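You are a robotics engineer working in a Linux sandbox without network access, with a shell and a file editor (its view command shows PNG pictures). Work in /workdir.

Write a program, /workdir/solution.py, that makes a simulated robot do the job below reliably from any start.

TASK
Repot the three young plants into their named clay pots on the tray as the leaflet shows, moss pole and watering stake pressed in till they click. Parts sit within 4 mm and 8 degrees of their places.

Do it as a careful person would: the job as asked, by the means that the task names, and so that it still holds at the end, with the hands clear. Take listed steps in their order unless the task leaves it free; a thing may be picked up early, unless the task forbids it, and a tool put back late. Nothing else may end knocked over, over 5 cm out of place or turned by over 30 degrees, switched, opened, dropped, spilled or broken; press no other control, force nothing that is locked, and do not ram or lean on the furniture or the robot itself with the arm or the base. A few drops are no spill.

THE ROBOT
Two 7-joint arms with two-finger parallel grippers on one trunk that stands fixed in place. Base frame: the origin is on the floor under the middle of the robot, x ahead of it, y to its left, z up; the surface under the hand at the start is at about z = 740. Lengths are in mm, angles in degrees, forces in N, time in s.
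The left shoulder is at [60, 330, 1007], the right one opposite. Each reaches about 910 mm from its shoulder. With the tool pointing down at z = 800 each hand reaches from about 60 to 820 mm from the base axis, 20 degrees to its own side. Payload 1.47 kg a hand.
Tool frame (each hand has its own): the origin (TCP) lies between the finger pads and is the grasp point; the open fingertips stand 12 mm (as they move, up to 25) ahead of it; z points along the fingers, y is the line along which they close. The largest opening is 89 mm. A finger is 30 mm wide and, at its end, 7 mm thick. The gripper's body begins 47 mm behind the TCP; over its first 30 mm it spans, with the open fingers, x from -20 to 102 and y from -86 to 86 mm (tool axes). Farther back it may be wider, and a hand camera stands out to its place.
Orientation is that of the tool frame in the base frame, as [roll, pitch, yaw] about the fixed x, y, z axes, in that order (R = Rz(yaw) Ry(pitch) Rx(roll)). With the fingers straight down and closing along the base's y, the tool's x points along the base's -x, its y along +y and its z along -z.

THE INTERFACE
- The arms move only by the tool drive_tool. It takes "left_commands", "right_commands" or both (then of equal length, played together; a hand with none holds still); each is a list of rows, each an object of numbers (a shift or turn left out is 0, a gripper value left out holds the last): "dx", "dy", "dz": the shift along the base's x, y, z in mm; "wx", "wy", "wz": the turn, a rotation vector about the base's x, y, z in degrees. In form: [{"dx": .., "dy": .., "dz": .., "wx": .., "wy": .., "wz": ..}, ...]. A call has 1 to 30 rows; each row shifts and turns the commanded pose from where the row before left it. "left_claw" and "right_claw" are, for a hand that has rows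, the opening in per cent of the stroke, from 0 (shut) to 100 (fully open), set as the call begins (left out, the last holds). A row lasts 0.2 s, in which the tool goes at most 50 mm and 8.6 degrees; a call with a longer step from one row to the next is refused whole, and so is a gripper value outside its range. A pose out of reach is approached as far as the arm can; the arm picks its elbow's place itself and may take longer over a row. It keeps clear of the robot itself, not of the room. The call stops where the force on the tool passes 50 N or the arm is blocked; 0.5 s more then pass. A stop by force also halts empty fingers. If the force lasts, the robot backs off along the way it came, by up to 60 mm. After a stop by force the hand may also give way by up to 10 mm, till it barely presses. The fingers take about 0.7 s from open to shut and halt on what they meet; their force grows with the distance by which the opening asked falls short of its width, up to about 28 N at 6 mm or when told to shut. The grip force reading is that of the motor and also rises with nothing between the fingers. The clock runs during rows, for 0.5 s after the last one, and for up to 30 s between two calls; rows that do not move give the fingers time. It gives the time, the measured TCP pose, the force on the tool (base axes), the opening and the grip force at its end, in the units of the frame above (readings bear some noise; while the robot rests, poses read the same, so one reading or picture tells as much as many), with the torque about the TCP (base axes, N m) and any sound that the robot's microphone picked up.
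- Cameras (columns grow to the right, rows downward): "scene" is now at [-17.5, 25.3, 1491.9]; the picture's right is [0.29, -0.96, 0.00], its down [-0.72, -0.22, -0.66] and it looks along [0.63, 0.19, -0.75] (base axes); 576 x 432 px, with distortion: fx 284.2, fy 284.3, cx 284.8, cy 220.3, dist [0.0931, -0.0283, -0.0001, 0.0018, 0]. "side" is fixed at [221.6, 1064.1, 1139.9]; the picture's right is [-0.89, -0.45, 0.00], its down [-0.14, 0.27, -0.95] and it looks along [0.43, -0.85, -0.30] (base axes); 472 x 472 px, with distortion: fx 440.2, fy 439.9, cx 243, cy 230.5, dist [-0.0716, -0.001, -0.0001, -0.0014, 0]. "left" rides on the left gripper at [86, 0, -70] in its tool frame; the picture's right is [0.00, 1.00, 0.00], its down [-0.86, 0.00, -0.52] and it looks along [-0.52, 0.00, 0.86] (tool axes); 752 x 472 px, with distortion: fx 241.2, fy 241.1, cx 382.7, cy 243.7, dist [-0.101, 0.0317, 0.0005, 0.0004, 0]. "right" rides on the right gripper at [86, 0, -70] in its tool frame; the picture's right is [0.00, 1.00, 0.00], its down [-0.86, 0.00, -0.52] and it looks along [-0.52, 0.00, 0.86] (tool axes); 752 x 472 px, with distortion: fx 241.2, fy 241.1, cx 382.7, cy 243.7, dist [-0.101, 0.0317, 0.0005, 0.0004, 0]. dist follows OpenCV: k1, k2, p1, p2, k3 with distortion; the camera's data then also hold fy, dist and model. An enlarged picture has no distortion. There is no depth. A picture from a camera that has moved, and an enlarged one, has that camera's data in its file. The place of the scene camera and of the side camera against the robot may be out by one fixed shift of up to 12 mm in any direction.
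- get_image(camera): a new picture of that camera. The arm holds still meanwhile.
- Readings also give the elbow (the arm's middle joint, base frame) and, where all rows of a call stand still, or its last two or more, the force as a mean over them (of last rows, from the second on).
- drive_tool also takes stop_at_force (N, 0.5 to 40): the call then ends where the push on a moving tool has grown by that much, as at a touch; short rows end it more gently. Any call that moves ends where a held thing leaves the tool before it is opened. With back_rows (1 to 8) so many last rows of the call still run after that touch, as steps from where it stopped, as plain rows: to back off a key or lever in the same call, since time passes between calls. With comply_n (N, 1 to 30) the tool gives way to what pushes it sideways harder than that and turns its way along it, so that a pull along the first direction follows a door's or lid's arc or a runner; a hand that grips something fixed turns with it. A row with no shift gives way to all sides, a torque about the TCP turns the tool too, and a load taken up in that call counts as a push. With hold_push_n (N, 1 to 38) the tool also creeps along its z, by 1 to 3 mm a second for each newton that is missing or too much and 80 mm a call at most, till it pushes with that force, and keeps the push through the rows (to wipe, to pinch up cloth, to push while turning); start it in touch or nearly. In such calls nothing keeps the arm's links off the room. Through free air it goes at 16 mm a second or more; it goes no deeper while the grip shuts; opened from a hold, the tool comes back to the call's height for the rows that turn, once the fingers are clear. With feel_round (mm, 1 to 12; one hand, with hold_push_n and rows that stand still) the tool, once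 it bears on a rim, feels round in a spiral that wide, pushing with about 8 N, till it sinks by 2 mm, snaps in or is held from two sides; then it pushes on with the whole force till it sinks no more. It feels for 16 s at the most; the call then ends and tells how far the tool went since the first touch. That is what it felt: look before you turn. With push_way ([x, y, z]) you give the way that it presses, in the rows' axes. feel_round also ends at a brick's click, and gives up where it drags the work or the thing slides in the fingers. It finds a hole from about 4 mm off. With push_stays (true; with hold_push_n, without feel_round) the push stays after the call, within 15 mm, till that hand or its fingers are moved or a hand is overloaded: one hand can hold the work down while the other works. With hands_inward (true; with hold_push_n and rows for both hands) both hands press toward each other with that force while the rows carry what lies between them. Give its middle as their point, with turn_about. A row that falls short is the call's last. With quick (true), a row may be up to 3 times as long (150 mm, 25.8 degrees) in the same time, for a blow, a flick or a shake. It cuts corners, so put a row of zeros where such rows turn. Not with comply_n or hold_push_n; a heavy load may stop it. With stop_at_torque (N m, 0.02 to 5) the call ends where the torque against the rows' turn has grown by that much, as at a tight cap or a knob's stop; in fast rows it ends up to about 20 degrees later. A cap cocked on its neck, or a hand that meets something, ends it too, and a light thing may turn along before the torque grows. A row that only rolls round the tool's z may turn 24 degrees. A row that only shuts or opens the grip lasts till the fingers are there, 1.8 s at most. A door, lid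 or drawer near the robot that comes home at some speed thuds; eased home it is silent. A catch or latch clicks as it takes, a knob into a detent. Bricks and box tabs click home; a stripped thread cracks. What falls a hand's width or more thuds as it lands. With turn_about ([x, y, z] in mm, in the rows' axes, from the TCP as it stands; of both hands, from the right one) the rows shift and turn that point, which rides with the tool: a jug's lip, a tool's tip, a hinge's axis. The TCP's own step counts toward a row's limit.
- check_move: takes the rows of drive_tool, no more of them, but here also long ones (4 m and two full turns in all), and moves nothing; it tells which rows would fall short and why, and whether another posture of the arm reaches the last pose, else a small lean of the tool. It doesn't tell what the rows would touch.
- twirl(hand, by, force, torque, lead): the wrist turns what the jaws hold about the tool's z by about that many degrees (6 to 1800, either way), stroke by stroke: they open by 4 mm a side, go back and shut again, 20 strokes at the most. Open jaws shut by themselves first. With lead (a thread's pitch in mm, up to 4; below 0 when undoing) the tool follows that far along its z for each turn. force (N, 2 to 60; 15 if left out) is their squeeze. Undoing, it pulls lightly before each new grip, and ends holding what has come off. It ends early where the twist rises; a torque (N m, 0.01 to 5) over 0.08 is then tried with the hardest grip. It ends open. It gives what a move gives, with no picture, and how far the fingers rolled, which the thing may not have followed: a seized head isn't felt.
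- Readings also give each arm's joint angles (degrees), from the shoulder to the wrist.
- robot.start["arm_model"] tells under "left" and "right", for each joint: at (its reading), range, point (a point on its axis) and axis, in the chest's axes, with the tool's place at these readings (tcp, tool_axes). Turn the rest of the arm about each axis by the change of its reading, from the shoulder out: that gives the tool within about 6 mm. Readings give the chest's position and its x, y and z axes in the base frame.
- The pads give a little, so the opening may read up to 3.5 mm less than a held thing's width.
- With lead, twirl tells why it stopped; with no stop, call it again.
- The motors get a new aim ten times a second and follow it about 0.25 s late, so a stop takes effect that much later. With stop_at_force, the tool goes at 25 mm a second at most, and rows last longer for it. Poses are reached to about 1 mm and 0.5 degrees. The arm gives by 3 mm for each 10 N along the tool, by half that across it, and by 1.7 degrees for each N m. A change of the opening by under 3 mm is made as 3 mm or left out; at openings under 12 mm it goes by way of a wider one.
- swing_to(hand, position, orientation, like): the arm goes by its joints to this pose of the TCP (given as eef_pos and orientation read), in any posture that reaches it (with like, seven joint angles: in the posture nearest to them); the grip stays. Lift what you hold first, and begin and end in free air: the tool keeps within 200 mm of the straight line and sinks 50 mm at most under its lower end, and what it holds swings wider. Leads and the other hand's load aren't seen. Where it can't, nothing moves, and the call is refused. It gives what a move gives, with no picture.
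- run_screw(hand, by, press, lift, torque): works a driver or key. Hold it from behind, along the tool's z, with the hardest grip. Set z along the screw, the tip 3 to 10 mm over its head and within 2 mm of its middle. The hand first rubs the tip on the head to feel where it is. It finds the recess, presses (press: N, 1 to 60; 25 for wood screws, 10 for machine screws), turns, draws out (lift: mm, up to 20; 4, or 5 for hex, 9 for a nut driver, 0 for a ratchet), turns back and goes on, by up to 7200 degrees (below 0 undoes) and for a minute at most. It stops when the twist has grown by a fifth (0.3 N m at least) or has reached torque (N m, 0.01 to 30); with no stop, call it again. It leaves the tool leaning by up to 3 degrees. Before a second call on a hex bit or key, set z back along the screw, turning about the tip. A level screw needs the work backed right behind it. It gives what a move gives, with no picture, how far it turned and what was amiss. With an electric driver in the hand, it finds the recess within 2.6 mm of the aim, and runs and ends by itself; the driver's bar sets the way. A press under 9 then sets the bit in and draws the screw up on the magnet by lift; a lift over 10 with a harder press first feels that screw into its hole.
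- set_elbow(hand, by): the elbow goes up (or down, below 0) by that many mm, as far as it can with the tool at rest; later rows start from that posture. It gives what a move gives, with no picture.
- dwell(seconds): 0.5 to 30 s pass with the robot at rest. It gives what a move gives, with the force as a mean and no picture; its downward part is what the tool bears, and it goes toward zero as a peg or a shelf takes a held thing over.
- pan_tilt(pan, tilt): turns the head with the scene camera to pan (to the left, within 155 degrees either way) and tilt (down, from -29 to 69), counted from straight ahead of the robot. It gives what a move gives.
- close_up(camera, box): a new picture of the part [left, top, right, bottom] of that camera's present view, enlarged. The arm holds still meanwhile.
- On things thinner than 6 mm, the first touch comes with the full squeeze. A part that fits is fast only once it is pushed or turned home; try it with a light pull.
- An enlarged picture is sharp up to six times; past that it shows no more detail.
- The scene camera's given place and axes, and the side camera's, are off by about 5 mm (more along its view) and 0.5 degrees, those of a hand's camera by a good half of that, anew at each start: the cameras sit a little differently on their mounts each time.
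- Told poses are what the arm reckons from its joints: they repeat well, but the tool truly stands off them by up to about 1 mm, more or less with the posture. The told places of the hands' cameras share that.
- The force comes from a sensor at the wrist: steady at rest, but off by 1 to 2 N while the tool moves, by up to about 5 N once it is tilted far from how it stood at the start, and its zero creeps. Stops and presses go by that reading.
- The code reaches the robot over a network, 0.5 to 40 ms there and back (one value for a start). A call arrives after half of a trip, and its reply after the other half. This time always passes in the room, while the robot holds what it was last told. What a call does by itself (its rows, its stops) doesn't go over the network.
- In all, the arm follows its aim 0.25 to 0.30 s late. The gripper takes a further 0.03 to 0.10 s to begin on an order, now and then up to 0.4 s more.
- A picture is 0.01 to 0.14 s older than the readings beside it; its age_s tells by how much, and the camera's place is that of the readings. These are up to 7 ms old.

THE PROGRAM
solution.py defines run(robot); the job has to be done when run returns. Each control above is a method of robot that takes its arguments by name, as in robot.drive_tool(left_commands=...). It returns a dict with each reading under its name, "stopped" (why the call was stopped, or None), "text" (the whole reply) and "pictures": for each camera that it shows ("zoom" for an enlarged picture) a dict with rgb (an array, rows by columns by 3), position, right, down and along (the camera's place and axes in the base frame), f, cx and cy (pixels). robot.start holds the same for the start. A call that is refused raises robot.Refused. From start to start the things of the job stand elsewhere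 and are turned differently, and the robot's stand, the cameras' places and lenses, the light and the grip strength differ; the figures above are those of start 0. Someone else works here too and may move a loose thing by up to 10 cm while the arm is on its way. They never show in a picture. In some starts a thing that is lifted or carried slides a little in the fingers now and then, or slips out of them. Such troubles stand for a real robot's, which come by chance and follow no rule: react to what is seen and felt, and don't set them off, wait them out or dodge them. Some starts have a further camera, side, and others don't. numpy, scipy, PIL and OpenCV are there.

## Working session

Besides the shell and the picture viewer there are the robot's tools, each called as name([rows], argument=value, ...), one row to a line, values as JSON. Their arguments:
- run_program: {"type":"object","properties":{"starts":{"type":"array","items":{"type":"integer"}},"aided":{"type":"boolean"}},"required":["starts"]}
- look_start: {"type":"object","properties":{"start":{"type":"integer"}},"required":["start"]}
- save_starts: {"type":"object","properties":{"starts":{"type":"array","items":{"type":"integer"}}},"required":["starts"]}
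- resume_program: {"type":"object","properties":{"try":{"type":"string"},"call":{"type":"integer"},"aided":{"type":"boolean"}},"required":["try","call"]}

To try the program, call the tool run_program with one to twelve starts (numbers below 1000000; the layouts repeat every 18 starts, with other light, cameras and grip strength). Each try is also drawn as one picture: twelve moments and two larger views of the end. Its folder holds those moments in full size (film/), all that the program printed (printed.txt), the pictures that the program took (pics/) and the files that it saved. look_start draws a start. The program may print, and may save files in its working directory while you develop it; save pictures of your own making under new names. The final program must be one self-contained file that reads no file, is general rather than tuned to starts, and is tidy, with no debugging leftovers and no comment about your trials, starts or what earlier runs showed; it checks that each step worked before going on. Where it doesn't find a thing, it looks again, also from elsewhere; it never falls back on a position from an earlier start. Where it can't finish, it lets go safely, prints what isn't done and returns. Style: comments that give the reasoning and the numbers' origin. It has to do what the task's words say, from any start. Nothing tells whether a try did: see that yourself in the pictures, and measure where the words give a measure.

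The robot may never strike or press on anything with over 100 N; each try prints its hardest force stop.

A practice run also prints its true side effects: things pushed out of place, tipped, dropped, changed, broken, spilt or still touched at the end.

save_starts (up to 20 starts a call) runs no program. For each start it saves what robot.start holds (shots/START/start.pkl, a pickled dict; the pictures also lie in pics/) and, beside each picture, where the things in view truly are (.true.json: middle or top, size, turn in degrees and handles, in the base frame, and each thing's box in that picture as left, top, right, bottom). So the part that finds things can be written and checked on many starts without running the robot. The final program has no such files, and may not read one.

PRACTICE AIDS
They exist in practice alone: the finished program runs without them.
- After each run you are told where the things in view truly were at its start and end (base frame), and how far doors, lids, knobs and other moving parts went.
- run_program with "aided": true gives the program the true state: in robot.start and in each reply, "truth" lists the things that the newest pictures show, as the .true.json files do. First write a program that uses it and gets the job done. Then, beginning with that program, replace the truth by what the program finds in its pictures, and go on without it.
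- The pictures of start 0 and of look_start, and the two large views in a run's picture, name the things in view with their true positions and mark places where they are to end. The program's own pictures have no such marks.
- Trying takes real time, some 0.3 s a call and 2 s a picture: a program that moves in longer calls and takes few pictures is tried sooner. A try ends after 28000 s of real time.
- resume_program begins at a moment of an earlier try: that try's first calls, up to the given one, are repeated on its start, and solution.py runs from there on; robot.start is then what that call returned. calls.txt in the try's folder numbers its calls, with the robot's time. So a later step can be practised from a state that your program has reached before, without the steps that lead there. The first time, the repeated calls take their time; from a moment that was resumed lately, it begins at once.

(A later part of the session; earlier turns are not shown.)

```bash
cd /workdir && ls && wc -l src/*.py *.py && cat build.sh && cat src/10_geometry.py src/20_arm.py
```

```text
__pycache__
a.png
b.png
ba.py
build.sh
c.png
cal.pkl
calfit.py
carve.py
carved.pkl
collect_tail.py
d.png
dev.py
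e1.py
exp_tail.py
fake.py
grip.py
kin0.py
lay.py
lib0.py
m0.png
m1.png
m2.png
mont.py
o1
o2
old_routes.py
pics
prof.py
rect.py
rectv.py
runs
sh.py
shots
showc.py
solution.py
src
start0
summ.py
t1.py
t10.py
t11.py
t12.py
t13.py
t2.py
t3.py
t4.py
t5.py
t6.py
t7.py
t8.py
t9.py
t_kin.py
tile.py
tri.py
tri2.py
truth_tail.py
    90 src/10_geometry.py
   176 src/20_arm.py
    39 src/30_motion0.py
    62 src/40_camera.py
   131 src/45_fit.py
   216 src/50_things.py
   168 src/60_routes.py
    90 src/65_hands.py
   202 src/70_plans.py
   121 src/80_job.py
    30 ba.py
    47 calfit.py
    34 carve.py
    38 collect_tail.py
     9 dev.py
     3 e1.py
    32 exp_tail.py
    35 fake.py
    20 grip.py
    21 kin0.py
    18 lay.py
    34 lib0.py
     5 mont.py
   178 old_routes.py
    39 prof.py
    22 rect.py
    18 rectv.py
    11 sh.py
    16 showc.py
  1305 solution.py
    10 summ.py
    10 t1.py
    23 t10.py
     9 t11.py
    22 t12.py
    13 t13.py
    21 t2.py
    21 t3.py
    30 t4.py
     9 t5.py
    18 t6.py
    18 t7.py
    28 t8.py
    10 t9.py
    11 t_kin.py
    15 tile.py
    21 tri.py
    10 tri2.py
    57 truth_tail.py
  3566 total
#!/bin/bash
cd /workdir; cat $(ls src/[0-9]*.py | grep -v '0\.py$') "$@" > solution.py; python3 -m py_compile solution.py; wc -l solution.py
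from functools import lru_cache
from itertools import islice

import cv2
import numpy as np
from scipy import ndimage
from scipy.optimize import least_squares
from scipy.spatial import cKDTree
from scipy.spatial.transform import Rotation

UP = np.array([0.0, 0.0, 1.0])


# ---------------------------------------------------------------- poses (4 x 4, mm)

def rot(axis, degrees):
    return Rotation.from_rotvec(np.radians(degrees) * np.asarray(axis, float)).as_matrix()


def rot_z(degrees):
    c, s = np.cos(np.radians(degrees)), np.sin(np.radians(degrees))
    return np.array([[c, -s, 0], [s, c, 0], [0, 0, 1.0]])


def pose(position=(0, 0, 0), axes=None):
    T = np.eye(4)
    T[:3, 3] = position
    if axes is not None:
        T[:3, :3] = axes
    return T


def upright(x, y, z, yaw=0.0):
    return pose((x, y, z), rot_z(yaw))


def inverse(T):
    return pose(-T[:3, :3].T @ T[:3, 3], T[:3, :3].T)


def apply(T, points):
    return np.asarray(points, float) @ T[:3, :3].T + T[:3, 3]


def shifted(T, by):
    return pose(T[:3, 3] + by, T[:3, :3])


def yaw_of(T):
    return np.degrees(np.arctan2(T[1, 0] - T[0, 1], T[0, 0] + T[1, 1]))


def lean_of(T):
    return np.degrees(np.arccos(np.clip(T[2, 2], -1, 1)))


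def turn_between(A, B):
    """Rotation vector (degrees, base axes) that takes the axes of A to those of B."""
    return Rotation.from_matrix(B[:3, :3] @ A[:3, :3].T).as_rotvec(degrees=True)


def wrap(angle, period=360.0):
    return (angle + period / 2) % period - period / 2


def unit(v):
    return v / np.maximum(np.linalg.norm(v, axis=-1, keepdims=True), 1e-12)


def norm(v):
    return float(np.linalg.norm(v))


def heading(degrees):
    return np.array([np.cos(np.radians(degrees)), np.sin(np.radians(degrees)), 0.0])


def bearing(v):
    return np.degrees(np.arctan2(v[1], v[0]))


def tool_axes(azimuth, tilt, roll=0.0):
    """Fingers leaning by tilt from straight down toward azimuth. At roll 0 they close level
    and the camera is on the near, lower side; at roll 180 it is on top."""
    return rot_z(azimuth) @ rot((0, 1, 0), -tilt) @ rot_z(roll) @ np.diag([-1.0, 1.0, -1.0])


def ring(radius, z=0.0, count=48, centre=(0, 0)):
    a = np.arange(count) * 2 * np.pi / count
    return np.c_[centre[0] + radius * np.cos(a), centre[1] + radius * np.sin(a), np.full(count, float(z))]


# ---------------------------------------------------------------- arm kinematics

class Kinematics:
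    """Closed-form inverse kinematics from robot.start["arm_model"]. With all readings at zero the
    arm stands straight up, its joints alternately along z and y, so five lengths describe it."""

    def __init__(self, model, chest):
        turn, shift = np.eye(3), np.zeros(3)
        points, axes = [], []
        for point, axis, reading in zip(np.array(model["point"]), unit(np.array(model["axis"])), model["at"]):
            points.append(turn @ point + shift)
            axes.append(turn @ axis)
            back = rot(axis, -reading)
            shift, turn = shift + turn @ (point - back @ point), turn @ back
        tcp = turn @ model["tcp"] + shift
        self.sign = np.round(np.sum(axes, axis=1))
        self.shoulder = points[0] + chest
        self.upper, self.fore, self.hand = ((b - a) * (1, 0, 1) for a, b in
                                            ((points[0], points[3]), (points[3], points[5]), (points[5], tcp)))
        self.flange = np.round(turn @ np.array(model["tool_axes"]).T)
        self.limits = np.array(model["range"], float)
        self.stretch = norm(self.upper) + norm(self.fore)

    def solve(self, tools, step=4.0):
        """All postures for n tool poses, with the last joint sampled every step degrees.
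        Gives joint angles, elbows, wrists and forearm axes [n, m, .] and a cost [n, m], inf if unusable."""
        tools = np.asarray(tools).reshape(-1, 4, 4)
        last = np.radians(np.arange(-168.0, 168.1, step))
        c, s = np.cos(last)[None, :, None], np.sin(last)[None, :, None]
        plain = tools[:, :3, :3] @ self.flange.T
        x7, y7, z6 = (plain[:, None, :, k] for k in range(3))
        x6, y6 = c * x7 - s * y7, s * x7 + c * y7
        wrist = tools[:, None, :3, 3] - self.hand[0] * x6 - self.hand[2] * z6
        span = np.linalg.norm(wrist - self.shoulder, axis=-1)
        line = (wrist - self.shoulder) / span[..., None]
        a, b = norm(self.upper), norm(self.fore)
        bend = np.arccos(np.clip((span ** 2 - a * a - b * b) / (2 * a * b), -1, 1))
        upper_angle, fore_angle = (np.arctan2(v[0], v[2]) for v in (self.upper, self.fore))
        q4 = bend + upper_angle - fore_angle
        # Angles in the plane of the arm, from the upper arm's axis: the line to the wrist, then the forearm's axis.
        line_angle = upper_angle + np.arctan2(b * np.sin(bend), a + b * np.cos(bend))
        cone = q4 - line_angle
        # The forearm's axis lies on a cone round that line and has to be square to joint 6: two swivels do that.
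        along = np.sum(y6 * line, axis=-1)
        e1 = unit(y6 - along[..., None] * line)
        e2 = np.cross(line, e1)
        swivel = -along / np.maximum(np.tan(cone) * np.sqrt(np.maximum(1 - along ** 2, 0)), 1e-9)
        usable = (np.abs(swivel) <= 1) & (span < self.stretch) & (cone < np.pi / 2)
        swivel = np.clip(swivel, -1, 1)[..., None]
        results = []
        for branch in (1, -1):
            inward = swivel * e1 + branch * np.sqrt(1 - swivel ** 2) * e2
            y3 = np.cross(line, inward)
            cl, sl = np.cos(line_angle)[..., None], np.sin(line_angle)[..., None]
            z3, x3 = cl * line - sl * inward, sl * line + cl * inward
            z5 = np.cos(cone)[..., None] * line + np.sin(cone)[..., None] * inward
            x5, x4 = np.cross(y6, z5), np.cross(y3, z5)
            q5 = np.arctan2(np.sum(x5 * y3, -1), np.sum(x5 * x4, -1))
            q6 = np.arctan2(np.sum(z6 * x5, -1), np.sum(z6 * z5, -1))
            for lean in (1, -1):
                q1 = np.arctan2(lean * z3[..., 1], lean * z3[..., 0])
                q2 = lean * np.arccos(np.clip(z3[..., 2], -1, 1))
                q3 = np.arctan2(lean * y3[..., 2], -lean * x3[..., 2])
                q = np.degrees(np.stack([q1, q2, q3, q4, q5, q6, last + 0 * q1], -1)) * self.sign
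                elbow = self.shoulder + self.upper[0] * x3 + self.upper[2] * z3
                margin = np.minimum(q - self.limits[:, 0], self.limits[:, 1] - q).min(-1)
                # Elbow up (its plane near upright), joints off their stops, and some reach in hand.
                level = unit(np.cross(UP, line))
                swung = np.degrees(np.arccos(np.clip(np.sum(y3 * level, -1), -1, 1)))
                spare = self.stretch - span
                cost = ((swung / 40) ** 2 + (np.maximum(35 - margin, 0) / 15) ** 2
                        + (np.maximum(45 - spare, 0) / 22) ** 2 + (q[..., 0] / 200) ** 2)
                good = usable & (margin > 8) & (spare > 4) & (swung < 85)
                results.append((q, elbow, wrist, z5, np.where(good, cost, np.inf)))
        return [np.concatenate(part, axis=1) for part in zip(*results)]

    def best(self, tools, step=4.0):
        """The most comfortable posture for each tool pose: (angles, elbow, wrist, forearm axis, cost)."""
        parts = self.solve(tools, step)
        pick = np.argmin(parts[-1], axis=1)
        return [part[np.arange(len(pick)), pick] for part in parts]

    def postures(self, tool):
        """The best joint angles for a pose with the wrist bent down, and with it bent up; the better first."""
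        q, *_, cost = (part[0] for part in self.solve(tool))
        costs = [np.where(side * q[:, 5] > 0, cost, np.inf) for side in (1, -1)]
        return [q[cost.argmin()] for cost in sorted(costs, key=np.min) if np.isfinite(cost.min())]

    def chain(self, q):
        """Tool pose, and a point on each joint's axis and its direction, for the joint angles q."""
        turn, axes = np.eye(3), []
        for k, angle in enumerate(np.radians(q) * self.sign):
            c, s = np.cos(angle), np.sin(angle)
            axes.append(turn[:, 1 if k % 2 else 2])
            turn = turn @ (np.array([[c, 0, s], [0, 1, 0], [-s, 0, c]]) if k % 2 else
                           np.array([[c, -s, 0], [s, c, 0], [0, 0, 1]]))
            if k == 2:
                elbow = self.shoulder + turn @ self.upper
            elif k == 3:
                wrist = elbow + turn @ self.fore
            elif k == 5:
                tcp = wrist + turn @ self.hand
        points = np.array([self.shoulder] * 3 + [elbow, wrist, wrist, tcp])
        return pose(tcp, turn @ self.flange), points, np.array(axes)

    def follow(self, q, tools):
        """Leads the arm from the angles q through closely spaced poses by least joint motion, keeping off the
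        stops, as the robot does. Gives angles, elbows, wrists and forearm axes, or None if it can't follow."""
        q, trail = np.array(q, float), []
        for target in tools:
            before = q
            for _ in range(8):
                T, points, axes = self.chain(q)
                skew = target[:3, :3] @ T[:3, :3].T
                error = np.r_[(target[:3, 3] - T[:3, 3]) / 300, (skew - skew.T)[(2, 0, 1), (1, 2, 0)] / 2]
                if norm(error) < 0.002:
                    break
                lever = (T[:3, 3] - points) / 300
                swept = axes[:, (1, 2, 0)] * lever[:, (2, 0, 1)] - axes[:, (2, 0, 1)] * lever[:, (1, 2, 0)]
                slope = np.c_[swept, axes].T * self.sign
                solver = slope.T @ np.linalg.inv(slope @ slope.T + 1e-4 * np.eye(6))
                away = 0.15 * (np.maximum(self.limits[:, 0] + 20 - q, 0) - np.maximum(q + 20 - self.limits[:, 1], 0))
                q = q + np.degrees(solver @ error) + away - solver @ (slope @ away)
            else:
                return None
            if np.abs(q - before).max() > 30 or np.any(q < self.limits[:, 0] - 1) or np.any(q > self.limits[:, 1] + 1):
                return None
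            trail.append((q, points[3], points[4], axes[4]))
        return [np.array(part) for part in zip(*trail)]


# ---------------------------------------------------------------- the hand's shape

def tip_reach(opening):
    """How far the fingertips stand ahead of the TCP: the linkage swings them from 24.5 (shut) to 12 (open)."""
    return 24.5 - 12.5 * (max(opening - 12.0, 0.0) / 76.8) ** 2


@lru_cache(maxsize=None)
def hand_balls(opening):
    """The gripper as balls (x, y, z, radius) in the tool frame, measured on pictures of it."""
    half, tip = opening / 2, tip_reach(opening)

    def block(xs, ys, zs, radius):
        return [(x, y, z, radius) for x in xs for y in ys for z in zs]

    def rod(start, end, radius, count):
        return [(*point, radius) for point in np.linspace(start, end, count)]

    share = np.clip((opening - 10) / 79, 0, 1)
    knuckle, corner = (half + 12, tip - 47), (51.5 + 28.5 * share ** 0.8, -45.5 - 25.5 * share)
    bend = (half + 27, tip - 63)
    side = (block(np.linspace(-11.5, 11.5, 5), [half + 3.5], tip - np.linspace(3.5, 38, 7), 3.5)
            + block((-4, 4), [half + 10], tip - np.linspace(14, 38, 5), 4)
            + [ball for x in (-7, 7) for ball in rod((x, *knuckle), (x, 10 + 0.55 * half, -50), 8, 4)]
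            + rod((0, *knuckle), (0, *bend), 7.5, 3) + rod((0, *bend), (0, *corner), 7, 4)
            + rod((0, *corner), (0, 48, corner[1] - 14), 7, 4)
            + block((-14, 15), (0, 14, 28, 41), [-57], 10) + block([0], (0, 14, 27), [-73], 26)
            + block((-16, 17), [39], (-75, -95, -115), 13) + block([0], (0, 21), [-103], 32)
            + block([0], (0, 14), [-135], 38) + block((-47, -38), [8], (-95, -113), 13)
            + block((83, 99), [7], (-78, -90), 12) + rod((40, 0, -124), (80, 0, -96), 8, 5)
            + rod((0, 0, -165), (0, 0, -250), 42, 4) + [(0, 46, -171, 12)])
    side = np.array(side)
    return np.vstack([side, side[side[:, 1] > 0] * (1, -1, 1, 1)])


def arm_balls(tools, elbows, wrists, forearms):
    """Wrist and forearm as balls [n, m, 4]. The forearm leaves the wrist along its axis, then bends to the elbow."""
    neck = tools[:, :3, 3] - 235 * tools[:, :3, 2]
    bend = wrists - 150 * forearms
    parts = [(a + share * (b - a), radius) for a, b, radius, shares in
             ((neck, wrists, 52, (0.5, 1)), (wrists, bend, 55, (0.33, 0.67, 1)), (bend, elbows, 62, (0.25, 0.5, 0.75, 1)))
             for share in shares]
    return np.stack([np.c_[centre, np.full(len(centre), radius)] for centre, radius in parts], 1)
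```

```bash
cd /workdir && cat src/50_things.py src/60_routes.py
```

```text
# ---------------------------------------------------------------- the parts
# Sizes are measured on close pictures. Each part's frame stands at the middle of its foot.

BENCH = 740.0


def lathe(profile, centre=(0, 0), spacing=4.0):
    """Surface points of a profile [(radius, z), ...] turned about the vertical."""
    steps = [np.linspace(a, b, int(norm(np.subtract(a, b)) / spacing) + 2)[:-1] for a, b in zip(profile, profile[1:])]
    return np.vstack([ring(r, z, int(2 * np.pi * r / spacing) + 1, centre) for r, z in np.vstack(steps + [profile[-1:]])])


def sheet(corner, edge_a, edge_b, spacing=5.0):
    a, b = (np.linspace(0, 1, int(norm(edge) / spacing) + 2) for edge in (edge_a, edge_b))
    return (np.array(corner, float) + a[:, None, None] * np.array(edge_a) + b[None, :, None] * np.array(edge_b)).reshape(-1, 3)


def walls(length, width, height, spacing=5.0):
    corners = np.array([(1, 1, 0), (-1, 1, 0), (-1, -1, 0), (1, -1, 0), (1, 1, 0)]) * (length / 2, width / 2, 0)
    return np.vstack([sheet(a, b - a, height * UP, spacing) for a, b in zip(corners, corners[1:])])


def slab(centre, length, width, height):
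    top = sheet((-length / 2, -width / 2, height), (length, 0, 0), (0, width, 0), 14)
    return np.vstack([walls(length, width, height, 14), top]) + (*centre, BENCH)


def stalk(joints, radius=2.6):
    line = np.vstack([np.linspace(a, b, int(norm(np.subtract(a, b)) / 3) + 2) for a, b in zip(joints, joints[1:])])
    return (line[:, None] + ring(radius, 0, 6)).reshape(-1, 3)


def leaf(base, tip, half_width):
    """A blade that is widest at its stalk and has lobes behind it; 4 mm thick to cover its curl."""
    rib = np.subtract(tip, base)
    side = unit(np.cross(rib, UP))
    along, across = np.meshgrid(np.linspace(-0.32, 1, 20), np.linspace(-1, 1, 15))
    across = across * half_width * np.interp(along, (-0.32, -0.22, 0, 0.3, 0.65, 1), (0.6, 0.85, 1, 0.96, 0.62, 0.05))
    blade = np.array(base) + along.reshape(-1, 1) * rib + across.reshape(-1, 1) * side
    return np.vstack([blade + face * unit(np.cross(rib, side)) for face in (-2, 2)])


def as_balls(points, radius=2.0, grain=11.0):
    _, first = np.unique(np.round(points / grain), axis=0, return_index=True)
    return np.c_[points[first], np.full(len(first), radius)]


class Thing:
    """A part on the bench; T is its pose as last seen. A part that is carried also has: slack, how much wider
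    than the grip the fingers stand on the way in and out; lifts, the rise that frees it on the bench and in
    a holder; turns, the yaws that look alike; guarded, the last stretch over its place that is felt down."""

    turns = (0.0,)
    drop, guarded = 0.0, 16.0

    def __init__(self, name, cloud):
        self.name, self.cloud, self.balls = name, cloud, as_balls(cloud)
        self.T, self.table = None, None

    @property
    def at(self):
        return self.T[:3, 3]

    def points(self):
        return apply(self.T, self.cloud)

    def lift_at(self, T):
        """The straight rise that frees the part where it stands, at T."""
        return self.lifts[int(T[2, 3] > BENCH + 7)]

    def grip_table(self):
        """The tool's poses on the part, the width between the fingers, and how much each grip is disliked."""
        if self.table is None:
            self.table = [np.array(column) for column in zip(*self.grips())]
        return self.table


class Tray(Thing):
    """Its x runs to the right along the rings, as in the leaflet."""

    PITCH, FLOOR = 135.0, 4.0

    def __init__(self):
        rings = [lathe([(38, 4), (40, 12), (45, 12)], (k * self.PITCH, 0)) for k in (-1, 0, 1)]
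        super().__init__("tray", np.vstack([walls(410, 125, 20), *rings]))

    def ring(self, k):
        return self.T @ pose((k * self.PITCH, 0, self.FLOOR))


class Pack(Thing):
    """Its x runs from the elephant ear's cup to the monstera's."""

    PITCH, FLOOR = 115.0, 8.0

    def __init__(self):
        cups = [lathe([(35, 4), (44, 68), (47.5, 71), (47, 75), (44, 75)], (k * self.PITCH, 0)) for k in (-1, 0, 1)]
        super().__init__("nursery pack", np.vstack([walls(321, 80, 4), *cups]))

    def cup(self, k):
        return self.T @ pose((k * self.PITCH, 0, self.FLOOR))


class Block(Thing):
    """Its x runs from the stake's hole to the pole's."""

    def __init__(self):
        top = sheet((-52, -20, 38), np.array([104, 0, 0]), np.array([0, 40, 0]))
        super().__init__("cane block", np.vstack([walls(116, 60, 5), walls(104, 40, 38), top]))

    def hole(self, k):
        return self.T @ pose((30 * k, 0, 6))


class Pot(Thing):
    """Too wide for the jaws, so it is pinched by its rim. Its two labels face its y and -y."""

    FLOOR, HEIGHT = 5.0, 101.0
    slack, lifts, turns = (22, 16), (35.0, 35.0), (0.0, 180.0)

    def __init__(self, name):
        super().__init__(name, lathe([(0, 8), (31, 8), (48.7, 100), (53, 101), (54.5, 98), (54, 82), (49, 81), (35.7, 0)]))

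    def grips(self):
        """The pads lie along the wall, which leans by 10 degrees; about their normal the hand may tilt freely."""
        for azimuth in range(0, 360, 15):
            for tilt in (0, 15, -15, 30, -30, 45, -45):
                for roll in (0, 180):
                    axes = rot((1, 0, 0), -10) @ tool_axes(0, tilt, roll)
                    yield upright(0, 0, 0, azimuth) @ pose((0, 50.3, 95), axes), 10, (tilt / 40) ** 2


class Disc(Thing):
    THICK = 8.0
    drop = 23.0
    slack, lifts, turns = (20, 7), (35.0, 90.0), np.arange(0.0, 360, 30)

    def __init__(self):
        super().__init__("drain disc", lathe([(28, 0), (28, 6), (6, 6), (6, 28), (4, 31), (0, 31)], spacing=3.0))

    def grips(self):
        """The fingertips take only the top 10 mm of the peg, so that they reach as deep into the pot as can be."""
        for azimuth in range(0, 360, 30):
            for tilt in (0, 8, 16, 24, 40, 55, 65):
                for roll in (0, 180):
                    axes = tool_axes(azimuth, tilt, roll)
                    yield pose((0, 0, 21 + tilt / 7), axes) @ pose((0, 0, tilt / 5.5 - tip_reach(12))), 12, (tilt / 30) ** 2


class Plant(Thing):
    """A root ball with a stout stub to hold it by; the leaves lean toward its -y."""

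    SOIL, SOCKET = 68.0, (0.0, 22.0)
    guarded = 36.0
    slack, lifts = (22, 36), (40.0, 105.0)

    def __init__(self, name, stub, top, shoots, holds):
        self.stub, self.top, self.holds = stub, top, holds
        self.leaves = np.vstack([leaf(joints[-1], tip, half_width) for joints, tip, half_width in shoots])
        self.stalks = np.vstack([stalk(joints) for joints, _, _ in shoots])
        self.ball = lathe([(0, 0), (30, 0), (41, 68), (36, 74), (0, 76)])
        super().__init__(name, np.vstack([self.ball, lathe([(8.5, 72), (8.5, top), (0, top)], stub), self.leaves, self.stalks]))

    def grips(self):
        """The jaws are centred on all that comes between them, stalks included."""
        core = np.vstack([self.stalks, lathe([(8.5, 72), (8.5, self.top)], self.stub, 1.5)])
        for azimuths, tilt, roll, height, beyond, aside, lean, dislike in self.holds:
            for azimuth in azimuths:
                axes = rot(heading(azimuth), lean * np.sign(heading(azimuth)[0])) @ tool_axes(azimuth, tilt, roll)
                tool = pose((*self.stub, height), axes) @ pose((aside, 0, beyond - 24))
                x, y, z = apply(inverse(tool), core).T
                y = y[(np.abs(x) < 15) & (np.abs(z + 3) < 27)]
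                yield tool @ pose((0, (y.min() + y.max()) / 2, 0)), round(np.ptp(y)), dislike


class Cane(Thing):
    """The moss pole or the watering stake: a peg of 32 mm under a body that is held near its top."""

    PEG = 32.0
    guarded, slack = 44.0, (26, 14)
    turns = np.arange(0.0, 360, 15)

    def __init__(self, name, body, lift):
        super().__init__(name, lathe([(0, 0), (5, 4), (5, self.PEG), *body, (0, body[-1][1])], spacing=3.0))
        self.radius, self.length = body[-1]
        self.lifts = (50.0, lift)

    def grips(self):
        for azimuth in range(0, 360, 15):
            for tilt in (0, 15, 30, 45, 60, 75):
                for roll in (0, 180):
                    tool = pose((0, 0, self.length - 14), tool_axes(azimuth, tilt, roll)) @ pose((0, 0, -5))
                    yield tool, round(2 * self.radius), (tilt / 60) ** 2


def make_plants():
    """Each shoot is its stalk's bends, its leaf's tip and the leaf's half width, triangulated from pictures."""
    return [Plant("monstera", (0, -8), 133,
                  [([(-3.5, -13.5, 86), (-10.5, -16, 97), (-16, -19, 110), (-19.5, -22.6, 130), (-22, -26, 166)], (-38.5, -40, 126), 22),
                   ([(3.5, -13.5, 86), (10.5, -16, 97), (16, -19, 110), (19.5, -22.6, 130), (22, -26, 176)], (38.5, -41, 136), 22),
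                   ([(0, -14, 86), (0, -19, 110), (0, -24, 140), (0, -30, 210)], (0, -57, 162), 28)],
                  [((2,), 80, 180, 100, 16, 0, 4.5, 2), ((178,), 76, 180, 102, 16, 0, 4.5, 2),
                   ((51,), 86, 180, 104, 12, 0, 8, 1), ((129,), 86, 180, 105, 12, 0, 8, 0), ((-51, -129), 60, 180, 105, 12, 0, 5, 0)]),
            Plant("money tree", (0, 8), 146,
                  [([(0, 1.5, 129), (-6, -2.6, 135), (-13.5, -9, 148), (-22, -19, 178)], (-45, -42, 168), 27),
                   ([(0, 1.5, 129), (6, -2.6, 135), (13, -8, 148), (22, -19, 188)], (46, -41, 179), 27),
                   ([(0, 1.5, 129), (0, -6, 148), (0, -14.5, 175), (0, -26, 212)], (0, -60, 203), 28)],
                  [(range(-180, 1, 15), 60, 180, 106, 14, 0, 0, 0), (range(-180, 180, 15), 75, 180, 105, 12, 0, 0, 0),
                   (range(-135, -44, 15), 40, 0, 104, 12, 0, 0, 0), (range(-180, 180, 15), 85, 180, 107, 12, 0, 0, 0.5)]),
            Plant("elephant ear", (0, -12), 124,
                  [([(-1, -21, 82), (-4, -23.6, 110), (-6.4, -28, 140), (-10, -37, 230)], (-17.5, -57, 168), 31),
                   ([(1, -22, 82), (8, -24.5, 110), (13.3, -27.5, 140), (18.5, -35, 185)], (27.6, -49, 135), 24)],
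                  [((-85,), 30, 0, 100, 10, 9, 0, 0), ((-85,), 45, 0, 105, 7, 5, 0, 0), ((-85,), 60, 180, 106, 6, -4, 0, 0),
                   ((0, 180), 78, 180, 104, 18, 0, 3, 0), ((-60,), 60, 180, 106, 12, 0, 2, 0)])]


# ---------------------------------------------------------------- routes

class Space:
    """What a hand and its load have to keep clear of: a cloud of surface points, and the bench."""

    def __init__(self, clouds, bench):
        self.tree = cKDTree(np.vstack(clouds), balanced_tree=False)
        self.bench = bench

    def gaps(self, balls, floor=True):
        """The least gap for each set of balls [n, m, 4]; gaps over 40 mm all count as 40."""
        centres, radii = balls[..., :3], balls[..., 3]
        gap = np.full(radii.shape, 40.0)
        for part, widest in ((radii <= 14, 14), (radii > 14, 62)):
            if part.any():
                gap[part] = self.tree.query(centres[part], distance_upper_bound=widest + 40)[0] - radii[part]
        if floor:
            gap = np.minimum(gap, centres[..., 2] - radii - self.bench)
        return np.minimum(gap.min(-1), 40.0)


def placed(tools, balls):
    tools = np.asarray(tools).reshape(-1, 4, 4)
    centres = np.einsum("nij,mj->nmi", tools[:, :3, :3], balls[:, :3]) + tools[:, None, :3, 3]
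    return np.concatenate([centres, np.broadcast_to(balls[None, :, 3:], centres.shape[:2] + (1,))], -1)


class Leg:
    """A straight move. A level leg turns about the vertical, which keeps a load upright; any other
    turns the fingers' direction the short way and rolls about it. laps adds whole turns."""

    def __init__(self, start, end, level=False, laps=0):
        self.start, self.end, self.level, self.laps = start, end, level, laps
        A, B = start[:3, :3], end[:3, :3]
        self.axis = UP if level else A[:, 2]
        moved = B @ A.T @ self.axis
        cross = np.cross(self.axis, moved)
        self.swing = unit(cross) * np.arctan2(norm(cross), self.axis @ moved)
        rest = Rotation.from_rotvec(-self.swing).as_matrix() @ B @ A.T
        self.twist = Rotation.from_matrix(rest).as_rotvec() @ self.axis + 2 * np.pi * laps
        self.length = norm(end[:3, 3] - start[:3, 3])
        self.angle = np.degrees(np.hypot(self.twist, norm(self.swing)))

    def at(self, shares):
        shares = np.asarray(shares, float)[:, None]
        turn = Rotation.from_rotvec(shares * self.swing) * Rotation.from_rotvec(shares * self.twist * self.axis)
        tools = np.tile(np.eye(4), (len(shares), 1, 1))
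        tools[:, :3, :3] = turn.as_matrix() @ self.start[:3, :3]
        tools[:, :3, 3] = self.start[:3, 3] + shares * (self.end[:3, 3] - self.start[:3, 3])
        return tools

    def steps(self, shift=14.0, turn=4.0):
        count = int(max(1, np.ceil(self.length / shift), np.ceil(self.angle / turn)))
        return self.at(np.arange(1, count + 1) / count)

    def paced(self, shift, turn):
        """One pose a row, the first and last rows shorter so that nothing is jerked."""
        need = max(self.length / shift, self.angle / turn, 0.01)
        count = int(np.ceil(need + 1)) if need > 1 else 1 + (need > 0.4)
        pace = np.minimum(1.0, np.minimum(np.arange(count) + 1, count - np.arange(count)) / 2)
        return self.at(np.cumsum(pace) / pace.sum())

    def effort(self):
        return np.hypot(self.length, 4 * self.angle) + 40


def chain_of(poses, level=False):
    return [Leg(a, b, level) for a, b in zip(poses, poses[1:])]


def level_legs(start, end):
    """The two ways round between two poses of an upright load, the shorter first."""
    return sorted((Leg(start, end, True, laps) for laps in (0, 1, -1)), key=Leg.effort)[:2]


def reversed_legs(legs):
    return [Leg(leg.end, leg.start, leg.level, leg.laps * -1) for leg in legs[::-1]]


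class Router:
    """Tries ways for one arm, with the given balls round its tool, on the model of the arm and the bench."""

    MARGIN = 15.0
    # A swing sinks by 50 mm at most, and the tallest part tops out at 1020.
    HIGH = 1130.0

    def __init__(self, kinematics, space, balls):
        self.kinematics, self.space, self.balls = kinematics, space, balls
        self.ends = []

    def set_ends(self, *poses):
        """Right over these poses the way may be as tight as they are; the margin grows with the distance."""
        self.ends = [(T[:2, 3], min(self.space.gaps(placed(T, self.balls))[0] - 1.5, 4.0)) for T in poses]

    def trace(self, q, legs):
        """The arm's angles after the legs, or None if it can't follow them."""
        for leg in legs:
            trail = self.kinematics.follow(q, leg.steps())
            if trail is None or np.linalg.norm(trail[2] - self.kinematics.shoulder, axis=1).max() > self.kinematics.stretch - 2.5:
                return None
            if np.any(self.space.gaps(arm_balls(leg.steps(), *trail[1:])) < 6):
                return None
            q = trail[0][-1]
        return q

    def clear(self, legs):
        tools = np.concatenate([leg.steps() for leg in legs])
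        need = np.full(len(tools), self.MARGIN)
        for position, gap in self.ends:
            need = np.minimum(need, gap + 0.15 * np.linalg.norm(tools[:, :2, 3] - position, axis=1))
        return all(np.all(self.space.gaps(placed(tools[part], self.balls)) >= need[part])
                   for part in (slice(len(tools) // 2, len(tools) // 2 + 1), slice(None, None, 5), slice(None)))

    def inward(self, T, by):
        return shifted(T, by * unit((self.kinematics.shoulder - T[:3, 3]) * (1, 1, 0)))

    def climbs(self, q, start):
        """Ways from start up into free air, the plainest first, each with the angles at its top."""
        self.set_ends(start)
        if start[2, 3] > self.HIGH - 5:
            yield [], q
        for back, rise in ((0, 0), (0, 60), (50, 0), (0, 130), (50, 60), (100, 0), (100, 100)):
            knee = shifted(start @ pose((0, 0, -back)), rise * UP)
            for pull in (0, 70, 140, 220):
                top = self.inward(shifted(knee, max(self.HIGH - knee[2, 3], 10) * UP), pull)
                legs = chain_of([start, knee, top] if back or rise else [start, top])
                end = self.trace(q, legs) if top[0, 3] > 230 and self.clear(legs) else None
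                if end is not None:
                    yield legs, end

    def descents(self, poses):
        """Ways down from free air through the poses, found backward from a good posture at the last one:
        (angles at the top, legs to the first pose, angles at the last)."""
        onward = chain_of(poses)
        for posture in self.kinematics.postures(poses[-1]):
            q = self.trace(posture, reversed_legs(onward))
            for legs, top in self.climbs(q, poses[0]) if q is not None else ():
                end = self.trace(top, reversed_legs(legs) + onward)
                if end is not None:
                    yield top, reversed_legs(legs), end
                    break

    def carry(self, q, start, goal, then):
        """A way that keeps the load upright: straight, or up, across and down, also bowed toward the shoulder.
        From its end the arm has to be able to follow the poses in then. Gives the legs and the angles after those."""
        self.set_ends(start, goal)
        heights = max(start[2, 3], goal[2, 3]) + np.array([0, 40, 80, 125, 175, 230, 290])
        for whole in level_legs(start, goal):
            routes, failures = [], 0
            for height in heights:
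                a, b = (shifted(T, (height - T[2, 3]) * UP) for T in (start, goal))
                for bow in (0, 80, 160, -70):
                    middle = self.inward(whole.at([0.5])[0], bow)
                    middle[2, 3] = height
                    routes += [[start, first, middle, last, goal] for first in (start, a) for last in (goal, b)]
            routes = np.array(routes)
            routes = routes[np.isfinite(self.kinematics.best(routes[:, 1:4], 12.0)[-1]).reshape(-1, 3).all(1)]
            spans = np.linalg.norm(np.diff(routes[..., :3, 3], axis=1), axis=-1)
            for k in np.argsort((spans + 30 * (spans > 0.5)).sum(1)):
                legs = [leg for leg in chain_of(routes[k], True) if leg.length > 0.5 or leg.angle > 0.2]
                if failures < 5 and legs and self.clear(legs):
                    end = self.trace(q, legs + chain_of([goal, *then]))
                    if end is not None:
                        return legs, end
                    failures += 1
        return None, None
```

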